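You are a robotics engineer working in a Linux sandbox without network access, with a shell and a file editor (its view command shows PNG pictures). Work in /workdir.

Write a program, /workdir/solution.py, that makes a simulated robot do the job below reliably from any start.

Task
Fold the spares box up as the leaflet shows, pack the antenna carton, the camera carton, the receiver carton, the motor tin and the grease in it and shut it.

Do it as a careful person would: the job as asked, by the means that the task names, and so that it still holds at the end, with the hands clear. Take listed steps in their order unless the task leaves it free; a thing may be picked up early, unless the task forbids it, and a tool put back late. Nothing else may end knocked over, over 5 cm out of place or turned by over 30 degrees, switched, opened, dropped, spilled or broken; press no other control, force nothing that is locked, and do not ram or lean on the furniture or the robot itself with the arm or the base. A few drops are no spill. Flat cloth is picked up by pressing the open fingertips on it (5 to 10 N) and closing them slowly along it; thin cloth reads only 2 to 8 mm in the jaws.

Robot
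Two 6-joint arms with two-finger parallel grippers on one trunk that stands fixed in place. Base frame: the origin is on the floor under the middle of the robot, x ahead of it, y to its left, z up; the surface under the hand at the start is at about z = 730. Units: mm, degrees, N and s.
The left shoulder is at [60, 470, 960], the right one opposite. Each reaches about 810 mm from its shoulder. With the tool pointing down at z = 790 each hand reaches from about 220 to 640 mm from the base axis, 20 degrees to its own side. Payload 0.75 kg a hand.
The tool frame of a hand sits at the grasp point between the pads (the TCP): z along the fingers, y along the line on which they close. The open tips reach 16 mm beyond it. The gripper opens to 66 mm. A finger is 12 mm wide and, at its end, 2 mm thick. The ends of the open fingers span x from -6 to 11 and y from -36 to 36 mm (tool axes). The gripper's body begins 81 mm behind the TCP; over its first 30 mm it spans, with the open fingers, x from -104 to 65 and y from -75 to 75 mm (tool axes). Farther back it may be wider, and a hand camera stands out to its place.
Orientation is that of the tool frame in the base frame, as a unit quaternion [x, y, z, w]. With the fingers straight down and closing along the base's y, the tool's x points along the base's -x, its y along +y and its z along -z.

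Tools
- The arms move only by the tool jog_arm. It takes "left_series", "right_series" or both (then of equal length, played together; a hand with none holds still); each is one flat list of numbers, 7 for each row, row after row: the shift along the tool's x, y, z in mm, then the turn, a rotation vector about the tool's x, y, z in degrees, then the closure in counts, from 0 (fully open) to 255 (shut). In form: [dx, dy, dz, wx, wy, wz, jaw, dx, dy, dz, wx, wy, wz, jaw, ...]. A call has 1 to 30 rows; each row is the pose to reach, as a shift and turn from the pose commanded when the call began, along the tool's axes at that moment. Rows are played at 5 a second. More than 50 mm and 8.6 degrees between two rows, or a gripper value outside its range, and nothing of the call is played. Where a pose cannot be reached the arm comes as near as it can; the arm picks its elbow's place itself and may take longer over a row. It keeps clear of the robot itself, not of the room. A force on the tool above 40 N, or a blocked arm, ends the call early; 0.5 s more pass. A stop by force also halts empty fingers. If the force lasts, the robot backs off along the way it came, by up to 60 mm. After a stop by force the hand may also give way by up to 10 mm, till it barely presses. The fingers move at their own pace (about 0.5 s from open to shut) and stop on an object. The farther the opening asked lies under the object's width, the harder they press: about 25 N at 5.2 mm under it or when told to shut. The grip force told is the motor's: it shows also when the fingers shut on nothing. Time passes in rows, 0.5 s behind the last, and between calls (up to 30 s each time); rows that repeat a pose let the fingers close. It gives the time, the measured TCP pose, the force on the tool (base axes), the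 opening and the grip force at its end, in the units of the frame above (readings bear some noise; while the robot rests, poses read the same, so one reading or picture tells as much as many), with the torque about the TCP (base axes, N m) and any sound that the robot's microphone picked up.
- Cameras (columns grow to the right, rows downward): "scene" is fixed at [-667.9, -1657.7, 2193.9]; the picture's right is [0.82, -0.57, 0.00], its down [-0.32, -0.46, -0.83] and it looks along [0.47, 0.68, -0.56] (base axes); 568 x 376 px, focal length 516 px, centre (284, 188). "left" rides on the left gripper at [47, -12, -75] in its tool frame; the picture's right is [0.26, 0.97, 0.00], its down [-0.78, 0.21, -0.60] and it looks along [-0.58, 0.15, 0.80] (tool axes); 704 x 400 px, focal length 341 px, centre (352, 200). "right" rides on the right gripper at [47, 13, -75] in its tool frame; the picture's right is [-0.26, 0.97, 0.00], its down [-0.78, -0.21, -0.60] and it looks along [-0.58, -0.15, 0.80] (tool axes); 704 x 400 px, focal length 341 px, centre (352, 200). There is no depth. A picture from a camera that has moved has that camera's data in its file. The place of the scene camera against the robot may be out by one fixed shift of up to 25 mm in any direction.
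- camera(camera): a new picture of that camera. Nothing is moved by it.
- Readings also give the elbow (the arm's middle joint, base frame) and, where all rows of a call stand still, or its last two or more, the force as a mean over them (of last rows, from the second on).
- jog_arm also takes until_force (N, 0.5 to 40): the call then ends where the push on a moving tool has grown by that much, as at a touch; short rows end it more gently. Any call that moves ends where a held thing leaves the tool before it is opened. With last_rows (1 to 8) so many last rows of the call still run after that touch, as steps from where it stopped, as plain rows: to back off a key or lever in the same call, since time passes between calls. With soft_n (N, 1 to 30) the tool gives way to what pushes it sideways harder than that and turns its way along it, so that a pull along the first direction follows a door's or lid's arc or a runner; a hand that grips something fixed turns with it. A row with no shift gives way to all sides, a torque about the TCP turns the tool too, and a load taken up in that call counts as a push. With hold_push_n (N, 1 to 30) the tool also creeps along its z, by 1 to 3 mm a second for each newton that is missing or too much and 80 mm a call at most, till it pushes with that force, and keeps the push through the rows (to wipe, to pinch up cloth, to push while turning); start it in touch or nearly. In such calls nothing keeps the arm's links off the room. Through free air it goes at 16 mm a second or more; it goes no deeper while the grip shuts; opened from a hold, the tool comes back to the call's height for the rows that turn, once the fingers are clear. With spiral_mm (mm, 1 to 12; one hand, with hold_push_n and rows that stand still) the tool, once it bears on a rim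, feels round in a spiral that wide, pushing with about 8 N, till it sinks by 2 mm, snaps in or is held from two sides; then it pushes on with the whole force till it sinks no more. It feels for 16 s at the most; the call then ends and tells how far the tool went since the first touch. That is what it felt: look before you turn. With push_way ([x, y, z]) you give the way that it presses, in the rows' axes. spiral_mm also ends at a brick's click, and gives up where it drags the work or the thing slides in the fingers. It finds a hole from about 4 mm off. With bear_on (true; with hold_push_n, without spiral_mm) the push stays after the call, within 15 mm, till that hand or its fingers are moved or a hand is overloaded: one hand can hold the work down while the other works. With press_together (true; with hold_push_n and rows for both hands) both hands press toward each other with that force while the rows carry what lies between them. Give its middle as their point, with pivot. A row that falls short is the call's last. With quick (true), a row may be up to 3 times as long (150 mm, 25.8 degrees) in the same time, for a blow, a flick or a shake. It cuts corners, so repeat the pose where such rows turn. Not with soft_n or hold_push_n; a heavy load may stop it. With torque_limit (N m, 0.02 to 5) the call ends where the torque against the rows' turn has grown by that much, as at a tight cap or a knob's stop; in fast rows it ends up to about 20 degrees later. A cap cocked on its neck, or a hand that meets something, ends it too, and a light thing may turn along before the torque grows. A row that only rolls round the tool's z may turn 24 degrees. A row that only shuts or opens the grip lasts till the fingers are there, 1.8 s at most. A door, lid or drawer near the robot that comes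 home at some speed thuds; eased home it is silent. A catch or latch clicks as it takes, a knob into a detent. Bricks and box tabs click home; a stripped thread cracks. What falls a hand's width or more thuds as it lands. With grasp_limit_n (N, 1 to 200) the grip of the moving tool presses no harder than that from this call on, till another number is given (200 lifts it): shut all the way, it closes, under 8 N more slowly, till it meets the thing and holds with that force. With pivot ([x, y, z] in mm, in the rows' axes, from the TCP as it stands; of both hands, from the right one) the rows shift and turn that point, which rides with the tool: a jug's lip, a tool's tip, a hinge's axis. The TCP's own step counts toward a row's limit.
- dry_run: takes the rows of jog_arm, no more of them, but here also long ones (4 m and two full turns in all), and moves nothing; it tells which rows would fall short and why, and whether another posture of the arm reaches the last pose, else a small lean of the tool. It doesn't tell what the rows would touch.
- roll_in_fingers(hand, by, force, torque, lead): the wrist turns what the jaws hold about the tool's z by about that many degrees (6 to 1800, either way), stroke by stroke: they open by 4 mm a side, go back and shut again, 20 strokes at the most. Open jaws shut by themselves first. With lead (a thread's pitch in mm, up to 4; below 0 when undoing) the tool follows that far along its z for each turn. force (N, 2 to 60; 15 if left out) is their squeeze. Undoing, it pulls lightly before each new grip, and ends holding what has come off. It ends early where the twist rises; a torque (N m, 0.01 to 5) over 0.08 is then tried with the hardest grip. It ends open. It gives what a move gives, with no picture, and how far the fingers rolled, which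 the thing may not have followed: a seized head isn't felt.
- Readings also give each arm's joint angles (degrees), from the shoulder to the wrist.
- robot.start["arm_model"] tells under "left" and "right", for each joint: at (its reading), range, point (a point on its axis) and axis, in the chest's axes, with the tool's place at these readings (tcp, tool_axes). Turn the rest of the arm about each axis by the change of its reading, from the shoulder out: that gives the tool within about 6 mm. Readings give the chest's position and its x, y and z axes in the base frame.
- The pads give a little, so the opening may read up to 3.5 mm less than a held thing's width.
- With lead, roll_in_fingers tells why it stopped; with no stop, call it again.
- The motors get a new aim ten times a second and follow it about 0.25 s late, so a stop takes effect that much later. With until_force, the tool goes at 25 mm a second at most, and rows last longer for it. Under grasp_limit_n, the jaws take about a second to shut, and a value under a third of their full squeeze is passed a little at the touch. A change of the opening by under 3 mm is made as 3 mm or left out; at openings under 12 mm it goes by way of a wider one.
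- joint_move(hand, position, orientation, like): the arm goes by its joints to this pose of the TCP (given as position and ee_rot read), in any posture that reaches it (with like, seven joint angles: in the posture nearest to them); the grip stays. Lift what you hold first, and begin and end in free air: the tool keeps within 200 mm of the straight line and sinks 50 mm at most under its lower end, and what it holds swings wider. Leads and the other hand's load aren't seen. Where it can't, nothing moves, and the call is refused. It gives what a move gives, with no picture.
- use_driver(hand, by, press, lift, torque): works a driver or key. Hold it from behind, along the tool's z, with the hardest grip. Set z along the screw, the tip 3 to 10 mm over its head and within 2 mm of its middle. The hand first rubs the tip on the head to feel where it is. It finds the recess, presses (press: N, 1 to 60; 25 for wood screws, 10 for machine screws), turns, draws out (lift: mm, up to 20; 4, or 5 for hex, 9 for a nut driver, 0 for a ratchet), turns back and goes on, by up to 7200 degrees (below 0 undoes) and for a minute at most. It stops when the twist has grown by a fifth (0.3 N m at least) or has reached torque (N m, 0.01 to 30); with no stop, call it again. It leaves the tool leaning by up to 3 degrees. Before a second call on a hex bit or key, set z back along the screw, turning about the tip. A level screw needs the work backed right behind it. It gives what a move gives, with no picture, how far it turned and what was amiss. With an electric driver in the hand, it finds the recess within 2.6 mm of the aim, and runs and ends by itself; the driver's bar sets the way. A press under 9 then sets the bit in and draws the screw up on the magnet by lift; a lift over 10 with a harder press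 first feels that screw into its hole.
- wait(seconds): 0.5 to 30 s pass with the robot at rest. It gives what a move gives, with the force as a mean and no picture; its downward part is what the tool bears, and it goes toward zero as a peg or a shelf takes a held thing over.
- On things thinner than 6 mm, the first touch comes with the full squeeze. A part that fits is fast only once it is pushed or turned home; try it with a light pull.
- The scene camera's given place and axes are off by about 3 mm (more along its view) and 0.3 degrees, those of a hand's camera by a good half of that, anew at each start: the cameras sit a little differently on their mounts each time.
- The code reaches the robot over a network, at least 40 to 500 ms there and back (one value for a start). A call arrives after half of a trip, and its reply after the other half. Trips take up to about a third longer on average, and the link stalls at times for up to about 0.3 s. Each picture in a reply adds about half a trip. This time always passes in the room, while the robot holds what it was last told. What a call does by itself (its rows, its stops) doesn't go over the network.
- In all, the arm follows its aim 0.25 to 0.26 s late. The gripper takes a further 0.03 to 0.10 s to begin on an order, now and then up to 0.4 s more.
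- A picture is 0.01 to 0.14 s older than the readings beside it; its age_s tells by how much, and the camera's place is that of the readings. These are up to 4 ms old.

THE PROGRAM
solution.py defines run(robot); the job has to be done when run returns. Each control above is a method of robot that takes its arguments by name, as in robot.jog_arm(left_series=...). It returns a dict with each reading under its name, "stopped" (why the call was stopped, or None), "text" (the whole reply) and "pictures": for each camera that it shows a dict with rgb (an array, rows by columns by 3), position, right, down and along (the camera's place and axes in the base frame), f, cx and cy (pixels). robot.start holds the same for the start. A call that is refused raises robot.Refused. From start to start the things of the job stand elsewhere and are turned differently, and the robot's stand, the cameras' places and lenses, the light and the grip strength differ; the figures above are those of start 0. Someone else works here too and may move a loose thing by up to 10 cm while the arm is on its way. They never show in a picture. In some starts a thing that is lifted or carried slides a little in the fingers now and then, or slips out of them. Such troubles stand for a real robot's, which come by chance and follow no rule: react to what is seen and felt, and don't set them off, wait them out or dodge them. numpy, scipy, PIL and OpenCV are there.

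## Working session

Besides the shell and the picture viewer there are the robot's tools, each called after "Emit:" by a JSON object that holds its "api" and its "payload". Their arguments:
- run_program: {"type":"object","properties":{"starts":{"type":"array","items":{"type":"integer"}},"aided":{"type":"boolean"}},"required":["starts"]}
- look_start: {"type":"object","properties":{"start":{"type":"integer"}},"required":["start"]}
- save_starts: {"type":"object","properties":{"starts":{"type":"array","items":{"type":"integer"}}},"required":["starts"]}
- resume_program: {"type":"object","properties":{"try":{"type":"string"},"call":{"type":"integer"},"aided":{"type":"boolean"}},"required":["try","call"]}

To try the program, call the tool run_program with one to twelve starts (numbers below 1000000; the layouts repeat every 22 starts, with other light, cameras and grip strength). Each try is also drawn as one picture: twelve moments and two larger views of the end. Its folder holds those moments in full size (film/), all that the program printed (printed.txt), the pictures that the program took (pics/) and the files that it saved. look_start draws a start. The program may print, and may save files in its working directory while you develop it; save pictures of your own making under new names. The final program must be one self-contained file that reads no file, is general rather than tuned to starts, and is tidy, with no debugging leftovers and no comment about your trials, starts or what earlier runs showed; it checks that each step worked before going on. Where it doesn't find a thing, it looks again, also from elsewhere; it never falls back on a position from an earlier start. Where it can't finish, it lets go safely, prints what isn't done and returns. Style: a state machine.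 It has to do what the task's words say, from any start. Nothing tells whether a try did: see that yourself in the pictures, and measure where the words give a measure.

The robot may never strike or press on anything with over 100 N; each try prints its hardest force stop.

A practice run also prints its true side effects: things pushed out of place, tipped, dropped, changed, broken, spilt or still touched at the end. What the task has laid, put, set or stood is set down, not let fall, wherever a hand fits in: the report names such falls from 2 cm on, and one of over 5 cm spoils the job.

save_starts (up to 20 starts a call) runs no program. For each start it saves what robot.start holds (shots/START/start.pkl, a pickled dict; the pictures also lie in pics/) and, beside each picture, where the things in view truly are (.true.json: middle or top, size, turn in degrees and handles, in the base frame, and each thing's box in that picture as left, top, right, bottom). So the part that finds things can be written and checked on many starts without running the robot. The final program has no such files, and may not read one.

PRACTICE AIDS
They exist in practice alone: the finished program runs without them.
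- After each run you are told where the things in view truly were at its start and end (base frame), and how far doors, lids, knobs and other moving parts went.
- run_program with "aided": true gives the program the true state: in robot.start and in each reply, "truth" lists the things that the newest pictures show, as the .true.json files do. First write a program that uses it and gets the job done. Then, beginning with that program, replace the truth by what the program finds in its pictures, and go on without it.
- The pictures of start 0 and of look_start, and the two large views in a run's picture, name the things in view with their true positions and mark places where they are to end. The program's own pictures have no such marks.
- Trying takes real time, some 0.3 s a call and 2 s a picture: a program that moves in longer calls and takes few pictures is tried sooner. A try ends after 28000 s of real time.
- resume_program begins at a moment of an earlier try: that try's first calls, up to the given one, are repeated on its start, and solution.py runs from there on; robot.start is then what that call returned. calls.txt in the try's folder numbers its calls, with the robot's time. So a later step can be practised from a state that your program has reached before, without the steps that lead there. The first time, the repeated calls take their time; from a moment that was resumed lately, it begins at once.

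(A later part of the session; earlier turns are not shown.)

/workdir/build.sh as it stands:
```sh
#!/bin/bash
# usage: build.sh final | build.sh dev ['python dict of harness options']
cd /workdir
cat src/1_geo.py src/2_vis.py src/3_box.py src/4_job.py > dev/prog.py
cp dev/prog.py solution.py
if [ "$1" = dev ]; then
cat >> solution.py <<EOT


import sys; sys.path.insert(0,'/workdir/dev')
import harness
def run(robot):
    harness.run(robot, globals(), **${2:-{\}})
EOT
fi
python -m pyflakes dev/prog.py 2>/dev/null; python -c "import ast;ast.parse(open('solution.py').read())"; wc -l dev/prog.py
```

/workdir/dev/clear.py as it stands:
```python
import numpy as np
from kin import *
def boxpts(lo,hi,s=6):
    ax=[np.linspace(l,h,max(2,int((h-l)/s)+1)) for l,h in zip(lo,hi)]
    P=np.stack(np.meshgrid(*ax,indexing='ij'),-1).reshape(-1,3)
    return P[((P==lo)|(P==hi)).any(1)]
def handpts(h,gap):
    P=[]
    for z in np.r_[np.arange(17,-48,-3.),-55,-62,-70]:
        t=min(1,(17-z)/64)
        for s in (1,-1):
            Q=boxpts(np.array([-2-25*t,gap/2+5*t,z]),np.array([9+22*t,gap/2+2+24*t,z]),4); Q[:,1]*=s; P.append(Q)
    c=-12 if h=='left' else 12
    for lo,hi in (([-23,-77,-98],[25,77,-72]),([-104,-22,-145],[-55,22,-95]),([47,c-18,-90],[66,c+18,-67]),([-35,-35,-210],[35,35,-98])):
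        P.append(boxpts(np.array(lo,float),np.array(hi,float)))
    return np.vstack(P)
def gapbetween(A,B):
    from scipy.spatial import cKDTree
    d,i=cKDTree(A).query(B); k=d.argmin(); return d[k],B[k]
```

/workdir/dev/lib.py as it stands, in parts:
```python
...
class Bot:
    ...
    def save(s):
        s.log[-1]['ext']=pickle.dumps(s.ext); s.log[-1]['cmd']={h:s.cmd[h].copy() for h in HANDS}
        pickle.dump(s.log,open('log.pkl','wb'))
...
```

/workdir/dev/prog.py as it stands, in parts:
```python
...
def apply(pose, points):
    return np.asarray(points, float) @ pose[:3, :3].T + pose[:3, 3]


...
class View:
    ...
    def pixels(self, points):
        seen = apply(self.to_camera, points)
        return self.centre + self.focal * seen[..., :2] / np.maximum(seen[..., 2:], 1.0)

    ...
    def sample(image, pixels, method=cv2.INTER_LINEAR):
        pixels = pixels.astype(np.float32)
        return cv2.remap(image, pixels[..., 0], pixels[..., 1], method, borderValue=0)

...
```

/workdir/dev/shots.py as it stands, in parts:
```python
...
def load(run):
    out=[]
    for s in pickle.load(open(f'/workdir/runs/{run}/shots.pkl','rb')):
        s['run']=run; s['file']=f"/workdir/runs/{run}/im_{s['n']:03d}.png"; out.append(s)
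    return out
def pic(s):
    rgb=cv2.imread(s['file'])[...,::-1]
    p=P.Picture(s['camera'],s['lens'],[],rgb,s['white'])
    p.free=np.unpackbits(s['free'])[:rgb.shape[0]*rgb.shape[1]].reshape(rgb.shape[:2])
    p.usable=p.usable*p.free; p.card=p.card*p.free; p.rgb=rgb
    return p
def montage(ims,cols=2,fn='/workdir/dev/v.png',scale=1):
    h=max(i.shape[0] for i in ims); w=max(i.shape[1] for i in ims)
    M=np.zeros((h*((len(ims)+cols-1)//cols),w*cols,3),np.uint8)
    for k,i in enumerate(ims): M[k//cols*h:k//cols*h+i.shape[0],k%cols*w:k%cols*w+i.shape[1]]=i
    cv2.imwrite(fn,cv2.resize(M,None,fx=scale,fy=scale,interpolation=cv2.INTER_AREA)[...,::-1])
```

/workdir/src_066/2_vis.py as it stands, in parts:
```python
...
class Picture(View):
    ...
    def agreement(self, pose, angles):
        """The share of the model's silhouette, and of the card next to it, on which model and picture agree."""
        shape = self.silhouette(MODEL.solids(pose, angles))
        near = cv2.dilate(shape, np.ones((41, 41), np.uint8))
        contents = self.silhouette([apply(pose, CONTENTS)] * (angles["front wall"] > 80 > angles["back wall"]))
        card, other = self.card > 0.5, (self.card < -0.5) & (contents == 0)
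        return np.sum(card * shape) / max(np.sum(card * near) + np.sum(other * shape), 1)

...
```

View /workdir/dev/v.png

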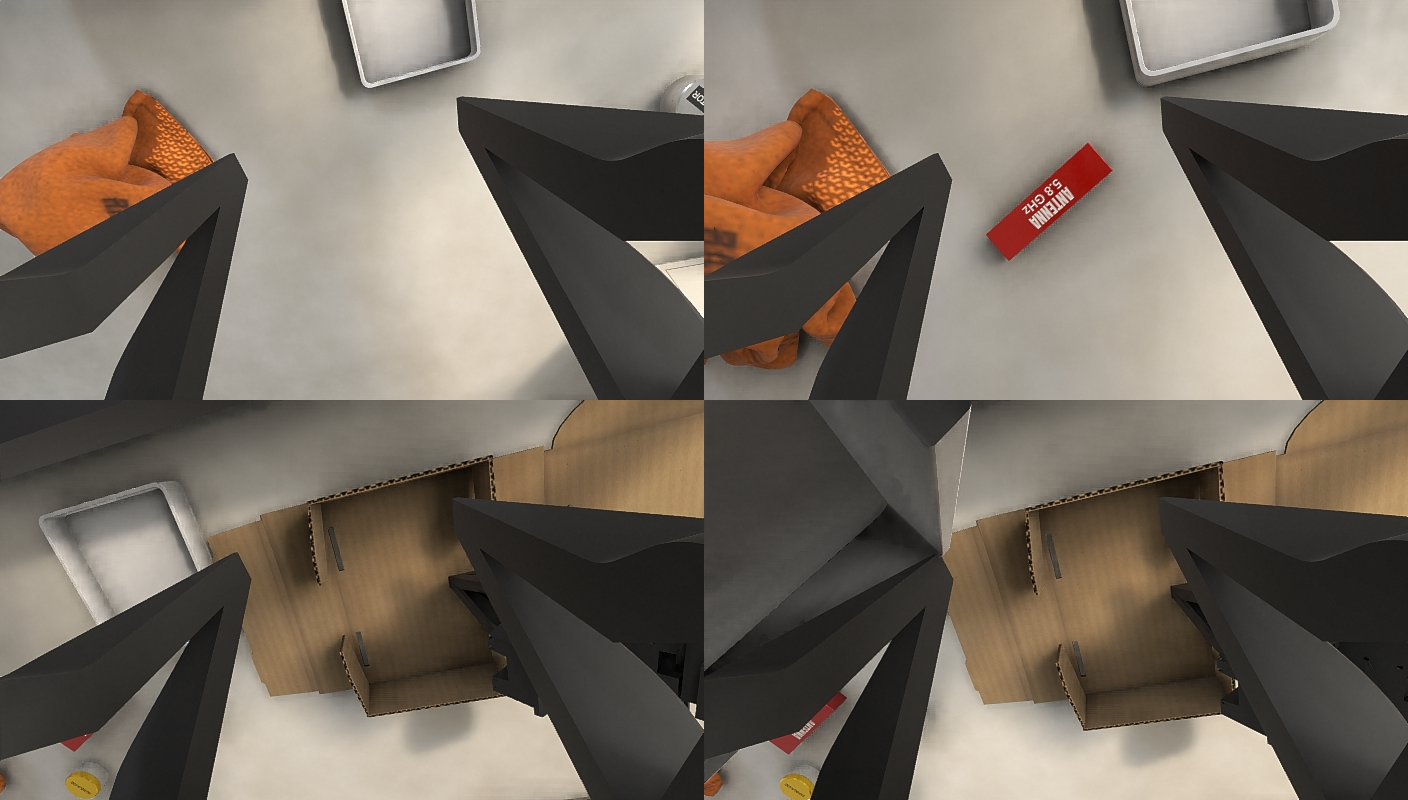

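```bash
cd /workdir; sed -i 's/contents = self.silhouette(\[apply(pose, CONTENTS)\] \* (angles\["front wall"\] > 80 > angles\["back wall"\]))/contents = self.silhouette([apply(pose, CONTENTS)] if angles["front wall"] > 80 > angles["back wall"] else [])/' src/2_vis.py; cat dev/shots.py; sed -n '/^def bare_table/,$p' src/2_vis.py; sed -n '/^class Picture/,/def silhouette/p' src/2_vis.py; python - <<'E'
import pickle,numpy as np,cv2
from PIL import Image
tiles=[]
for s in range(22):
    st=pickle.load(open(f'/workdir/shots/{s}/start.pkl','rb'))
    p=st['pictures']['scene']
    R=np.array([p['right'],p['down'],p['along']]); o=np.array(p['position'])
    c=2.0
    xs=np.arange(700,100,-c); ys=np.arange(700,-800,-c)
    X,Y=np.meshgrid(xs,ys,indexing='ij'); P=np.stack([X,Y,np.full_like(X,742)],-1)-o
    q=P@R.T; u=p['cx']+p['f']*q[...,0]/q[...,2]; v=p['cy']+p['f']*q[...,1]/q[...,2]
    im=cv2.remap(np.array(p['rgb']),u.astype('f4'),v.astype('f4'),cv2.INTER_CUBIC)
    im=cv2.resize(im,None,fx=.6,fy=.6,interpolation=cv2.INTER_AREA)
    cv2.putText(im,str(s),(3,14),0,.5,(255,255,0),1); tiles.append(im)
tiles+= [np.zeros_like(tiles[0])]*2
Image.fromarray(np.vstack([np.hstack(tiles[i:i+3]) for i in range(0,24,3)])).save('/workdir/dev/v.png')
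E
```

```text
import sys,pickle,glob,numpy as np,cv2
sys.path.insert(0,'/workdir/dev')
import prog as P
def load(run):
    out=[]
    for s in pickle.load(open(f'/workdir/runs/{run}/shots.pkl','rb')):
        s['run']=run; s['file']=f"/workdir/runs/{run}/im_{s['n']:03d}.png"; out.append(s)
    return out
def pic(s):
    rgb=cv2.imread(s['file'])[...,::-1]
    p=P.Picture(s['camera'],s['lens'],[],rgb,s['white'])
    p.free=np.unpackbits(s['free'])[:rgb.shape[0]*rgb.shape[1]].reshape(rgb.shape[:2])
    p.usable=p.usable*p.free; p.card=p.card*p.free; p.rgb=rgb
    return p
def montage(ims,cols=2,fn='/workdir/dev/v.png',scale=1):
    h=max(i.shape[0] for i in ims); w=max(i.shape[1] for i in ims)
    M=np.zeros((h*((len(ims)+cols-1)//cols),w*cols,3),np.uint8)
    for k,i in enumerate(ims): M[k//cols*h:k//cols*h+i.shape[0],k%cols*w:k%cols*w+i.shape[1]]=i
    cv2.imwrite(fn,cv2.resize(M,None,fx=scale,fy=scale,interpolation=cv2.INTER_AREA)[...,::-1])
def bare_table(pictures, centre, half, cell):
    """A plan of where the pictures show smooth, grey table and nothing else."""
    seen, busy = False, False
    for picture in pictures:
        light = cv2.GaussianBlur(picture.light, (0, 0), 1.0)
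        slope = np.hypot(cv2.Sobel(light, cv2.CV_32F, 1, 0), cv2.Sobel(light, cv2.CV_32F, 0, 1)) / 8
        marked = (slope > 0.028) | (np.hypot(picture.warm, picture.green) > 0.3)
        marked = cv2.dilate((marked * picture.free).astype(np.uint8), np.ones((5, 5), np.uint8))
        seen = seen | (picture.plan(picture.free, centre, half, cell, TABLE) > 0)
        busy = busy | (picture.plan(marked, centre, half, cell, TABLE) > 0)
    return (seen & ~busy).astype(np.uint8)

class Picture(View):
    """A view with its image, split into brightness and two colour ratios that shading does not change."""

    def __init__(self, camera, lens, blockers, rgb, white):
        super().__init__(camera, lens, blockers)
        logs = np.log(cv2.GaussianBlur(rgb.astype(np.float32), (0, 0), 0.7) + 4)
        self.light = logs.mean(2)
        warm, green = logs[..., 0] - logs[..., 2], logs[..., 1] - (logs[..., 0] + logs[..., 2]) / 2
        if white is None:
            lit = (self.free > 0) & (self.light > np.log(35))
            white = np.percentile(warm[lit], 20) + 0.01, np.median(green[lit & (warm < np.percentile(warm[lit], 30))])
        self.white, self.warm, self.green = white, warm - white[0], green - white[1]
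        self.usable = self.free * ((self.warm < 1.0) & (self.warm > -0.3) & (np.abs(self.green - 0.02) < 0.16))
        self.card = (np.clip((self.warm - 0.2) / 0.1, -1, 1) * self.usable).astype(np.float32)

    def edges(self, pixels, normals, radius):
        """Distance along each normal to the card's edge, NaN where none shows."""
        pitch = max(0.5, radius / 16)
        width = max(3, round(3 / pitch))
        half = int(radius / pitch) + width + 1
        steps = np.arange(-half, half + 1) * pitch
        across = pixels[:, None] + normals[:, None] * steps[:, None]
        warm = np.cumsum(np.pad(np.clip(self.sample(self.warm, across), -0.1, 0.5), ((0, 0), (1, 0))), 1)
        bad = np.cumsum(np.pad(self.sample(self.usable, across, cv2.INTER_NEAREST) == 0, ((0, 0), (1, 0))), 1)
        i = np.arange(width, len(steps) - width)
        inner, outer = (warm[:, i] - warm[:, i - width]) / width, (warm[:, i + width + 1] - warm[:, i + 1]) / width
        drop = inner - outer
        valid = (bad[:, i + width + 1] == bad[:, i - width]) & (inner > 0.17) & (outer < 0.27) & (drop > 0.13)
        before, peak, after = drop[:, :-2], drop[:, 1:-1], drop[:, 2:]
        valid, offsets = valid[:, 1:-1] & (peak >= before) & (peak >= after), steps[i[1:-1]]
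        best = np.arange(len(pixels)), np.argmax(valid * peak * (1 - 0.35 * (offsets / offsets[-1]) ** 2), 1)
        vertex = 0.5 * (before - after)[best] / np.minimum((before - 2 * peak + after)[best], -1e-4)
        return np.where(valid[best], offsets[best[1]] + pitch * vertex, np.nan)

    def overlap(self, pose, angles):
        """Card pixels less other pixels that the model covers."""
        return float(np.sum(self.card * self.silhouette(MODEL.solids(pose, angles))))

    def agreement(self, pose, angles):
        """The share of the model's silhouette, and of the card next to it, on which model and picture agree."""
        shape = self.silhouette(MODEL.solids(pose, angles))
        near = cv2.dilate(shape, np.ones((41, 41), np.uint8))
        contents = self.silhouette([apply(pose, CONTENTS)] if angles["front wall"] > 80 > angles["back wall"] else [])
        card, other = self.card > 0.5, (self.card < -0.5) & (contents == 0)
        return np.sum(card * shape) / max(np.sum(card * near) + np.sum(other * shape), 1)

    def match(self, evidence, solids, around, reach, cell, height, yaws):
        """The place and yaw near a point at which the solids' silhouette covers the most evidence."""
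        shadows = [[self.cast(apply(on_table(*around, yaw), solid), height) - around for solid in solids] for yaw in yaws]
        size = int(max(np.abs(part).max() for shadow in shadows for part in shadow) / cell) + 2
        slide = int(reach / cell)
        plan = self.plan(evidence, around, size + slide, cell, height)
        best = -np.inf, None
        for yaw, shadow in zip(yaws, shadows):
            template = np.zeros((2 * size + 1,) * 2, np.float32)
            for part in shadow:
                fill_hull(template, part[:, ::-1] / cell + size, 1.0)
            _, score, _, (column, row) = cv2.minMaxLoc(cv2.matchTemplate(plan, template, cv2.TM_CCORR))
            if score > best[0]:
                best = score, on_table(*(np.subtract((row, column), slide) * cell + around), yaw)
        return best[1]


# --------------------------------------------------------------------------------------------- finding the box

Fit = namedtuple("Fit", "pose angles information found share")
Measured = namedtuple("Measured", "trust pose angles picture")
CALIBRATED, UNCALIBRATED = (30, 30, 1.0, 0.25, 0.25, 10), (40, 40, 15, 4, 4, 10)


def align(picture, pose, angles, loose, spread, radii=(24, 12, 6, 3, 3)):
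    """Fits the box's pose and its loose creases to the card's edges in a picture."""
    prior = 1 / np.r_[spread, np.full(len(loose), 5.0)] ** 2
    change = np.zeros(len(prior))
    fit = Fit(pose, angles, np.zeros((6, 6)), 0, 0.0)
    for radius in radii:
        outline = picture.outline(fit.pose, fit.angles)
        if len(outline[0]) < 30:
            return fit._replace(found=0, share=0.0)
        offsets = picture.edges(*outline[1:], radius)
        seen = ~np.isnan(offsets)
        slopes, offsets = picture.slopes(fit.pose, fit.angles, loose, outline)[seen], offsets[seen]
        step = np.zeros(len(prior))
        for shrink in (4, 6, 8, 10):
            scale = max(0.6, radius / shrink)
            weighted = slopes.T * 0.25 / (scale ** 2 + (offsets - slopes @ step) ** 2)
            step = np.linalg.solve(weighted @ slopes + np.diag(prior), weighted @ offsets - prior * change)
        change += step
        found = int(np.sum(np.abs(offsets - slopes @ step) < 1.5))
        fit = Fit(fit.pose @ frame(step[:3], step[3:6]),
                  {**fit.angles, **{name: fit.angles[name] + d for name, d in zip(loose, step[6:])}},
                  (weighted @ slopes)[:6, :6], found, found / len(seen))
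    return fit


def search(picture, angles, yaws):
    """The rough pose of the box, wherever it is in the picture."""
    solids = MODEL.solids(np.eye(4), angles)
    pose = picture.match(picture.card, solids, picture.ground(picture.centre, TABLE), 260, 5.0, TABLE, yaws)
    return picture.match(picture.card, solids, pose[:2, 3], 20, 3.0, TABLE, yaw_of(pose) + np.arange(-8, 9, 2))


def measure(picture, pose, guesses, moved):
    """The best fit from several guesses of the crease angles, and its trust; the moved creases are searched widely."""
    def scan(place, angles):
        for name in moved:
            tries = [{**angles, name: angles[name] + d} for d in range(-30, 31, 3)]
            angles = max(tries, key=lambda a, now=angles[name]: picture.overlap(place, a) - 6 * abs(a[name] - now))
        return angles

    fits = []
    for angles in guesses:
        loose = [name for name, angle in angles.items() if angle or name in moved]
        place = align(picture, pose, angles, [], CALIBRATED, (30, 16, 8, 4)).pose
        place = on_table(*place[:2, 3], yaw_of(place))
        fits.append(align(picture, place, scan(place, angles), loose, CALIBRATED, (10, 6, 4, 3, 3)))
    best = max(fits, key=lambda fit: picture.overlap(fit.pose, fit.angles) + 300 * (fit is fits[0]))
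    trust = picture.agreement(best.pose, best.angles) * (best.found > 50 and best.share > 0.5)
    return Measured(trust, on_table(*best.pose[:2, 3], yaw_of(best.pose)), best.angles, picture)


Sighting = namedtuple("Sighting", "name joints mount box_in_camera information")


def calibrate(arms, sightings, box):
    """Fits both arms' errors and the flat card's place to all sightings. Returns that place and the worst misfit."""
    count = len(Arm.SPREAD)
    first = dict(zip(arms, (3, 3 + count)))
    values = np.r_[box[:2, 3], yaw_of(box), *(arm.errors for arm in arms.values())]
    prior = np.r_[np.zeros(3), np.tile(Arm.SPREAD, 2) ** -2.0]

    def misfit(sighting, x):
        errors = x[first[sighting.name]:][:count]
        camera = arms[sighting.name].camera(sighting.joints, sighting.mount, errors)
        return step_between(camera @ sighting.box_in_camera, on_table(*x[:3]))

    floor = np.diag([.3, .3, .3, .05, .05, .05]) ** 2
    weights = [s.information @ np.linalg.inv(np.eye(6) + floor @ s.information) for s in sightings]
    for _ in range(3):
        matrix, gradient = np.diag(prior + 1e-6), prior * values
        for sighting, weight in zip(sightings, weights):
            now, slopes = misfit(sighting, values), np.zeros((6, len(values)))
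            for i in (0, 1, 2, *range(first[sighting.name], first[sighting.name] + count)):
                slopes[:, i] = (misfit(sighting, values + 0.01 * (np.arange(len(values)) == i)) - now) / 0.01
            matrix, gradient = matrix + slopes.T @ weight @ slopes, gradient + slopes.T @ weight @ now
        values = values - np.linalg.solve(matrix, gradient)
    for name, arm in arms.items():
        arm.errors = values[first[name]:][:count]
    return on_table(*values[:3]), max(misfit(s, values) @ w @ misfit(s, values) for s, w in zip(sightings, weights))


# ------------------------------------------------------------------------------------------ finding the spares

@dataclass(frozen=True)
class Spare:
    name: str
    size: tuple    # length, width between the jaws, and height
    colour: tuple  # hue in the plane of the two colour ratios, its tolerance, least strength; the tin has none
    hand: str
    slot: tuple    # u and v in the box, where its length runs along u
    behind: tuple = ()  # its neighbours there along u
    beside: tuple = ()  # and along v

    @property
    def round(self):
        return self.size[0] == self.size[1]

    def solid(self, bottom=0.0):
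        length, width, height = self.size
        if self.round:
            return np.array([(*ray(a) * width / 2, z) for a in range(0, 360, 15) for z in (bottom, height)])
        return block((-length / 2, length / 2), (-width / 2, width / 2), (bottom, height))


ANTENNA = Spare("antenna carton", (92, 24, 20), (-22, 11, 0.62), "right", (5, 53))
CAMERA = Spare("camera carton", (38, 46, 21), (186, 32, 0.24), "left", (-25, -42))
RECEIVER = Spare("receiver carton", (56, 34, 18), (95, 32, 0.24), "left", (-16, 11), beside=(ANTENNA, CAMERA))
TIN = Spare("motor tin", (46, 46, 22), None, "right", (25, -42), behind=(CAMERA,))
GREASE = Spare("grease", (36, 36, 20), (21, 7, 0.7), "right", (38, 11), behind=(RECEIVER,), beside=(ANTENNA, TIN))
SPARES = ANTENNA, CAMERA, RECEIVER, TIN, GREASE


def find_coloured(picture, spare, floor):
    """Pose of a carton, or of the jar by its lid, standing this high over the table; None if it is not in full view."""
    hue, tolerance, strength = spare.colour
    off_hue = np.abs((np.degrees(np.arctan2(picture.green, picture.warm)) - hue + 180) % 360 - 180)
    mask = picture.free * ((np.hypot(picture.warm, picture.green) > strength) & (off_hue < tolerance))
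    for operation, size in ((cv2.MORPH_OPEN, 3), (cv2.MORPH_CLOSE, 5)):
        mask = cv2.morphologyEx(mask, operation, np.ones((size, size), np.uint8))
    blobs = sorted(cv2.findContours(mask, cv2.RETR_EXTERNAL, cv2.CHAIN_APPROX_SIMPLE)[0], key=cv2.contourArea)
    solid = spare.solid(spare.size[2] - 7 if spare.round else 0) + (0, 0, floor)
    top = TABLE + floor + spare.size[2]
    for blob in blobs[:-4:-1]:
        if cv2.contourArea(blob) < 120:
            break
        hull = np.zeros(picture.shape, np.uint8)
        cv2.fillConvexPoly(hull, cv2.convexHull(blob), 1)
        evidence = ((2.0 * hull - 1) * picture.free).astype(np.float32)
        pose = on_table(*picture.ground(np.argwhere(hull).mean(0)[::-1], top - spare.size[2] / 3))
        if np.linalg.norm(pose[:3, 3] - picture.camera[:3, 3]) > 2 * (picture.camera[2, 3] - TABLE):
            continue
        for reach, cell, yaws in ((20, 1.5, np.arange(0, 180, 6)), (4, 0.6, np.arange(-5, 6))):
            pose = picture.match(evidence, [solid], pose[:2, 3], reach, cell, top, [0] if spare.round else yaw_of(pose) + yaws)
        shape = picture.silhouette([apply(pose, solid)])
        area = cv2.contourArea(cv2.convexHull(picture.pixels(apply(pose, solid)).astype(np.float32)))
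        if np.sum(shape * picture.free) > 0.88 * area and np.sum(shape & hull) > 0.7 * np.sum((shape | hull) * picture.free):
            return raised(pose, floor)
    return None


def find_tin(picture, spare, floor):
    """Pose of the tin, by its lid: evenly grey, with a dark label whose middle is light with lettering."""
    def mean(image, mask):
        return cv2.filter2D(image, -1, mask.astype(np.float32) / mask.sum())

    top = TABLE + floor + spare.size[2]
    centre, half = picture.ground(picture.centre, top), int(0.8 * (picture.camera[2, 3] - top))
    light = picture.plan(picture.light, centre, half, 1.0, top)
    grey = (picture.free * (np.hypot(picture.warm, picture.green) < 0.3)).astype(np.float32)
    cells = np.moveaxis(np.mgrid[-19:20, -19:20], 0, -1)
    disc = np.linalg.norm(cells, axis=2) <= 19.5
    clean = mean(picture.plan(grey, centre, half, 1.0, top), disc) > 0.9
    best = 0.22, None, None
    for angle in range(0, 180, 9):
        along, across = np.abs(cells @ ray(angle)), cells @ ray(angle + 90)
        metal, text = disc & (np.abs(across) > 9), (along < 14) & (np.abs(across) < 2.8)
        lid = mean(light, metal)
        border = np.maximum(*(mean(light, (along < 15) & (np.abs(across - side) < 0.9)) for side in (-5.3, 5.3)))
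        mottle = np.sqrt(np.maximum(mean(light ** 2, metal) - lid ** 2, 0))
        _, score, _, cell = cv2.minMaxLoc((np.minimum(lid, mean(light, text)) - border - 2 * mottle) * clean)
        if score > best[0]:
            best = score, centre + cell[::-1] - half, (along > 16.5) | (np.abs(across) > 6.8) | text
    _, place, bright = best
    if place is None:
        return None
    likeness = cv2.matchTemplate(picture.plan(picture.light, place, 25, 1.0, top), bright.astype(np.float32),
                                 cv2.TM_CCOEFF_NORMED, mask=disc.astype(np.float32))
    return raised(on_table(*(place + cv2.minMaxLoc(likeness)[3][::-1] - 6)), floor)


def find_spare(picture, spare, floor=0.0):
    return (find_coloured if spare.colour else find_tin)(picture, spare, floor)


def bare_table(pictures, centre, half, cell):
    """A plan of where the pictures show smooth, grey table and nothing else."""
    seen, busy = False, False
    for picture in pictures:
        light = cv2.GaussianBlur(picture.light, (0, 0), 1.0)
        slope = np.hypot(cv2.Sobel(light, cv2.CV_32F, 1, 0), cv2.Sobel(light, cv2.CV_32F, 0, 1)) / 8
        marked = (slope > 0.028) | (np.hypot(picture.warm, picture.green) > 0.3)
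        marked = cv2.dilate((marked * picture.free).astype(np.uint8), np.ones((5, 5), np.uint8))
        seen = seen | (picture.plan(picture.free, centre, half, cell, TABLE) > 0)
        busy = busy | (picture.plan(marked, centre, half, cell, TABLE) > 0)
    return (seen & ~busy).astype(np.uint8)
```

View /workdir/dev/v.png

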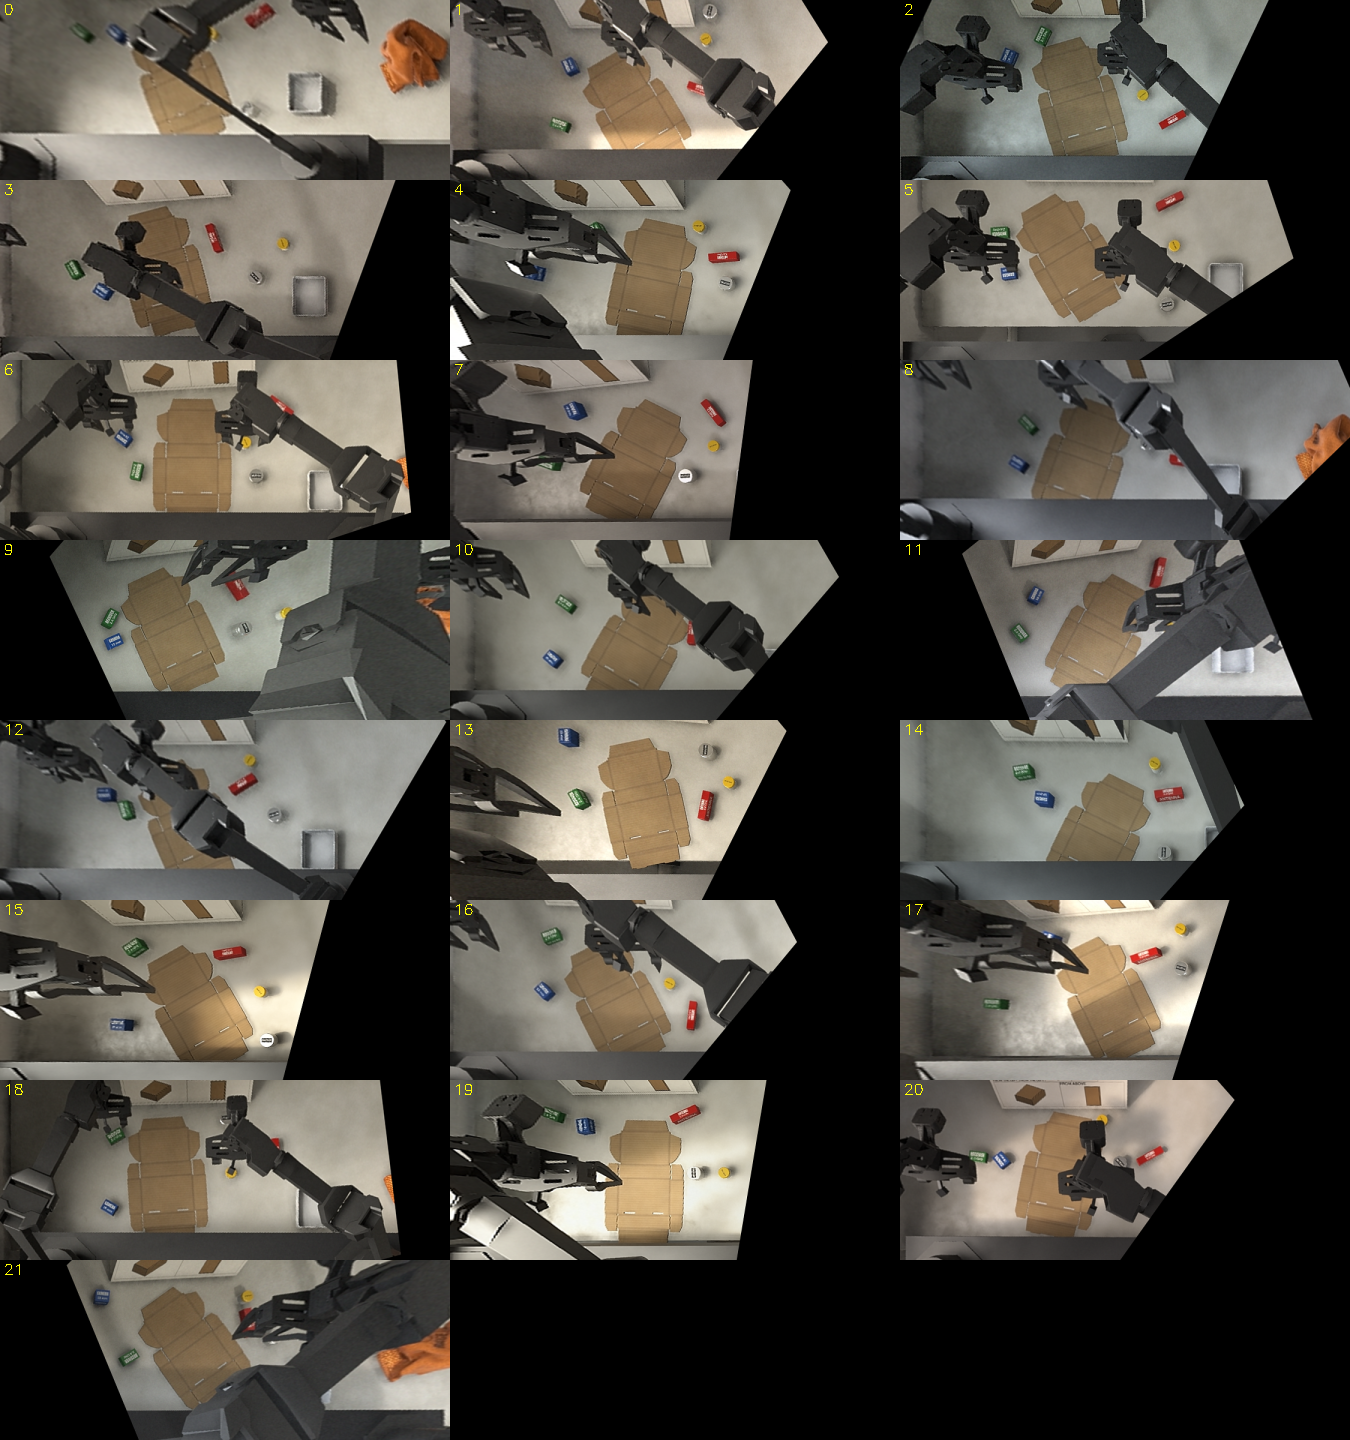

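```bash
cd /workdir; ./build.sh dev >/dev/null; cat > dev/trays.py <<'E'
import sys,glob,os,numpy as np,cv2
sys.path.insert(0,'/workdir/dev')
import shots as S, prog as P
tiles=[]
for s in range(22):
    run=[r for r in (f'066_start{s}',f'065_start{s}',f'059_start{s}') if os.path.exists(f'/workdir/runs/{r}/shots.pkl')][0]
    L=S.load(run)
    xs=np.arange(480,130,-1.5); ys=np.arange(-120,-520,-1.5)
    X,Y=np.meshgrid(xs,ys,indexing='ij'); pts=np.stack([X,Y,np.full_like(X,754)],-1)
    out=np.zeros(X.shape+(3,),np.uint8); best=np.full(X.shape,1e9)
    for sh in L:
        if sh['n']>135 or sh['n']<36: continue
        cam=sh['camera']
        if cam[1,3]>0: continue
        p=S.pic(sh); px=p.pixels(pts)
        ok=p.sample(p.free.astype(np.uint8),px,cv2.INTER_NEAREST)>0
        ok&=P.apply(p.to_camera,pts)[...,2]>10
        d=np.linalg.norm((pts-cam[:3,3])[...,:2],axis=2)/(cam[2,3]-754)
        m=ok&(d<best); out[m]=p.sample(np.ascontiguousarray(p.rgb),px)[m]; best[m]=d[m]
    for y in (-200,-250,-300): cv2.line(out,(int((-120-y)/1.5),0),(int((-120-y)/1.5),240),(0,255,0),1)
    for x in (300,400): cv2.line(out,(0,int((480-x)/1.5)),(300,int((480-x)/1.5)),(0,255,255),1)
    cv2.putText(out,str(s),(3,16),0,.6,(255,255,0),2); tiles.append(out)
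S.montage(tiles,5)
E
python dev/trays.py
```

```text
(no output)
```

View /workdir/dev/v.png

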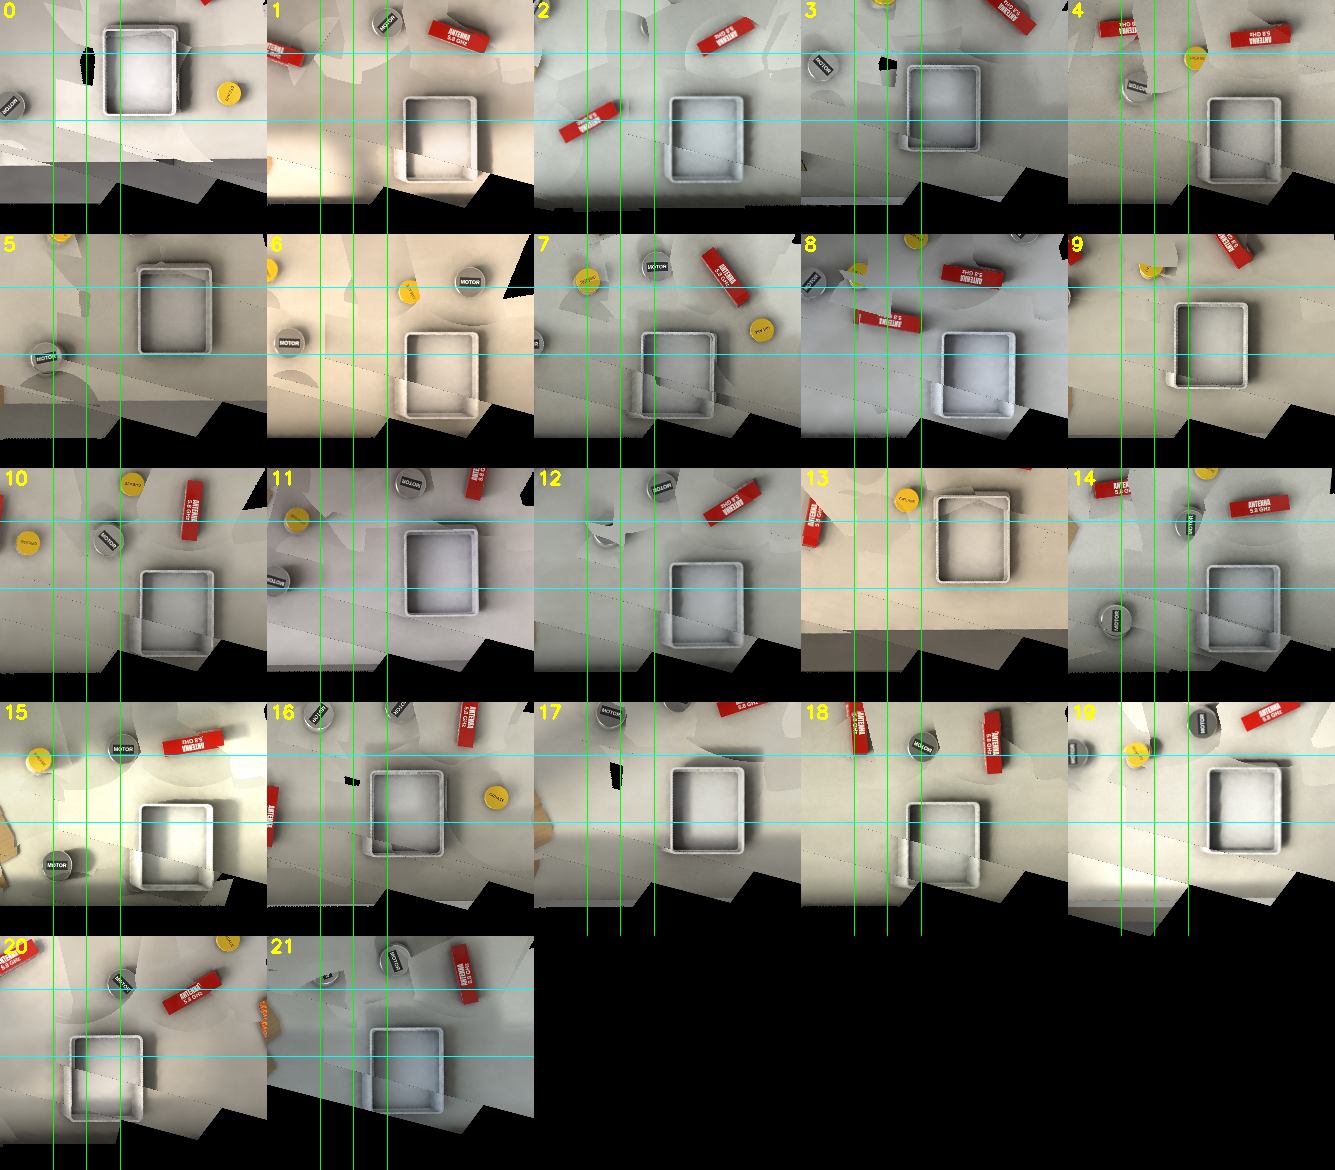

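```bash
cd /workdir; cat dev/dry.py; cat dryall.sh; grep -n "HEM_PLACE" src/*.py dev/*.py | grep -v prog.py
```

```text
import sys,json,pickle,time,numpy as np,cv2
sys.path.insert(0,'/workdir/dev')
import prog as P
from prog import *
from clear import handpts
from scipy.spatial import cKDTree
from functools import lru_cache
@lru_cache(None)
def hp(h,g): return handpts(h,g)[::3]
def armpts(hand):
    ch=hand.arm.links(hand.joints,hand.arm.errors); e,w=ch[2][:3,3],ch[4][:3,3]
    return np.array([e+(w-e)*t for t in np.linspace(0,1,15)])
def things(n):
    T={}
    for c in ('left','right','scene'):
        for t in json.load(open(f'/workdir/shots/{n}/pics/000_{c}.true.json'))['things']: T[t['name']]=t
    return T
import os; SLIP=os.environ.get('SLIP')
class Robot:
    class Refused(Exception): pass
def dry(n,verbose=False,until=None):
    T=things(n); robot=Robot(); robot.start=pickle.load(open(f'/workdir/shots/{n}/start.pkl','rb'))
    job=Job(robot); rig=job.rig; box=job.box; stock=job.stock
    true_box=on_table(*T['spares box']['centre'][:2],T['spares box']['yaw']+90)
    true={s.name:on_table(*T[s.name]['centre'][:2],T[s.name]['yaw']+90*(s is CAMERA)) for s in SPARES if s.name in T}
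    worst={}; rows=[0,0,0]
    def where():
        f=sys._getframe(); names=[]
        while f: 
            if f.f_code.co_filename.endswith('prog.py') and f.f_code.co_name not in('run','step','play','send','<genexpr>','<lambda>'): names.append(f.f_code.co_name)
            f=f.f_back
        return '/'.join(names[::-1][:4])
    def note(kind,val,lim,w):
        if val<lim and val<worst.get((kind,w),1e9): worst[(kind,w)]=val
    def check(w,moving):
        pts={h:apply(rig.hands[h].pose,hp(h,int(rig.hands[h].gap/4)*4)) for h in SIGN}
        if np.linalg.norm(rig.hands['left'].pose[:3,3]-rig.hands['right'].pose[:3,3])<420:
            note('hh',cKDTree(pts['left']).query(pts['right'],distance_upper_bound=30)[0].min(),16,w)
            for h in SIGN: note('arm',cKDTree(armpts(rig.hands[h])).query(pts[OTHER[h]])[0].min()-35,16,w)
        for h in moving:
            p=pts[h]; body=p[np.linalg.norm(p-rig.hands[h].pose[:3,3],axis=1)>45]
            note('table',body[:,2].min()-730,10,w)
            note('plate',np.max([p[:,0]-170,p[:,2]-833],0).min(),8,w)
            note('margin',rig.hands[h].arm.margin(rig.hands[h].joints),6,w)
            low=p[p[:,2]<760]
            for s in SPARES:
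                if s.name in true and len(low) and not ('take' in w or 'move' in w or 'shut' in w):
                    q=np.abs(apply(inverse(true[s.name]),low)-(0,0,s.size[2]/2))-np.array(s.size)/2
                    note('item',q.max(1).min(),8,w)
            for k,t in T.items():
                if 'tray' in k and 'centre' in t and len(low):
                    q=np.abs(apply(inverse(frame(t['centre'],(0,0,t['yaw']))),low))-np.array(t['size'])/2
                    note('tray',q.max(1).min(),8,w)
    def commands(self,start,ways):
        j=self.arm.solve(start.pose); out=[]
        for way in ways:
            j2=self.arm.solve(way.pose)
            if self.arm.margin(j2)<0.5: raise Trouble(f'{self.name} cannot reach {way.pose[:3,3].round()} {j2.round()} in {where()}')
            note('jump',-np.abs(j2-j).max(),-30,where())
            j=j2; out.append((j,way.gap))
        return out
    Hand.commands=commands
    def send(hands,rs,options):
        w=where(); rows[0]+=len(rs); rows[1]+=1+(len(rs)-1)//30
        for r in rs:
            for hand,(j,g) in zip(hands,r):
                hand.load=0; hand.joints=j; hand.gap=max(g,6 if 'flatten' in w else 2)
                if stock.in_hand and stock.in_hand[0].hand==hand.name: hand.gap=stock.in_hand[1]-1
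            check(w,[h.name for h in hands])
        if 'lock_hem' in w: rig.heard='click'
    rig.send=send
    def swing(name,pose):
        h=rig.hands[name]; h.joints=h.arm.solve(pose); h.settle(); h.sent_is_known=True
    rig.swing=swing
    class Pic: pass
    def take(name):
        rows[2]+=1; p=Pic(); h=rig.hands[name]; p.camera=h.pose@job.cameras.mounts[name]; p.centre=np.array([352,200]); return p
    job.cameras.take=take
    P.search=lambda *a: true_box
    P.align=lambda *a: Fit(true_box,{},None,200,1.0)
    P.calibrate=lambda arms,s,pose: (true_box,0)
    P.measure=lambda pic,pose,guesses,moved: Measured(1.0,pose,guesses[0],pic)
    def spot(pic,spare):
        q=apply(inverse(pic.camera),true[spare.name][:3,3]); return true[spare.name] if q[2]>0 and abs(q[0]/q[2])<0.95 and abs(q[1]/q[2])<0.53 else None
    stock.spot=spot
    def bare(pics,centre,half,cell):
        st=np.arange(-half,half+1)*cell; x,y=np.meshgrid(centre[0]+st,centre[1]+st,indexing='ij'); ok=(x>260)&(x<720)&(np.abs(y)<560)
        pts=np.stack([x,y,x*0+730],-1)
        for k,t in T.items():
            if 'centre' in t and 'size' in t and 'spares box' not in k:
                q=np.abs(apply(inverse(on_table(*t['centre'][:2],t['yaw'])),pts))[...,:2]-np.array(t['size'][:2])/2
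                ok&=q.max(-1)>8
        ok&=~((x<450)&(y<-275)&(y>-450)); ok&=~(x>610)|(y<-200)
        return ok.astype(np.uint8)
    P.bare_table=bare
    move0=stock.move; locate0=stock.locate; pend=[]
    def move(spare,goal,exact):
        pend.append((spare,goal,exact)); move0(spare,goal,exact); true[spare.name]=last['end']
    plan0=stock.plan; last={}
    def plan(spare,goal,exact):
        t=time.time(); r=plan0(spare,goal,exact); last['end']=r[0][-1]@inverse(r[0][0])@stock.places[spare]; last['t']=time.time()-t; last['r']=r; return r
    def locate(spare):
        if pend and stock.places.get(spare) is pend[-1][1]:
            g=last['r'][0]
            if verbose: print(f'   {spare.name:16}',true[spare.name][:2,3].round(),'->',last['end'][:2,3].round(),'tool z',g[0][:3,2].round(2),'yaw',round(yaw_of(g[0]@DOWN)),round(yaw_of(g[-1]@DOWN)),f"{last['t']:.1f}s")
            true[spare.name]=last['end']
        locate0(spare)
    stock.move,stock.locate,stock.plan=move,locate,plan
    while job.state not in (State.DONE,until) and sum(job.troubles.values())<3 and max(job.visits.values(),default=0)<18:
        job.step()
        if job.state is State.SHUT and not job.visits[State.SHUT] and SLIP:
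            for s in SPARES:
                keep=true[s.name]; t0=time.time()
                try: stock.park(s)
                except Trouble as e: print('PARK',n,s.name,e)
                note('parktime',-(time.time()-t0),-8,s.name)
                true[s.name]=stock.places[s]=keep
    print(n,job.state.name,dict((k.name,v) for k,v in job.visits.items()) if verbose else job.visits[State.CLEAR],'rows,calls,pics',rows,'time',round(rows[0]*0.2+rows[1]*1.0+rows[2]*1))
    for (k,w),v in worst.items(): print(f'    {k} {v:.0f} {w}')
if __name__=='__main__':
    for n in sys.argv[1:]: dry(int(n),len(sys.argv)==2)
cd /workdir; cat src/1_geo.py src/2_vis.py src/3_box.py src/4_job.py > dev/prog.py; python dev/dry.py 0 1 2 3 4 5 6 7 8 9 10 > /tmp/d1.txt 2>&1 & python dev/dry.py 11 12 13 14 15 16 17 18 19 20 21 > /tmp/d2.txt 2>&1; wait
cat /tmp/d1.txt /tmp/d2.txt | grep -v '^    ' | cut -c1-150 | uniq | awk '/DONE/{printf "%s:%s/%s ",$1,$3,$NF; next}{print}'; echo; cat /tmp/d1.txt /tmp/d2.txt | grep '^    ' | awk '{k=$1" "$3; n[k]++; if(!(k in m)||$2<m[k])m[k]=$2} END{for(k in n)print k,m[k],"x"n[k]}' | sort
src/3_box.py:51:SIDES_PLACE, HEM_PLACE = on_table(324, 0, 0), on_table(330, -62, 90)
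src/3_box.py:332:        self.box.prepare(HEM_PLACE, "right", (-60, 0), (held_at, 0, 38, 17))
src/3_box.py:404:        box.prepare(HEM_PLACE, "left", (275, 0), (172, 0, 41, 17))
```

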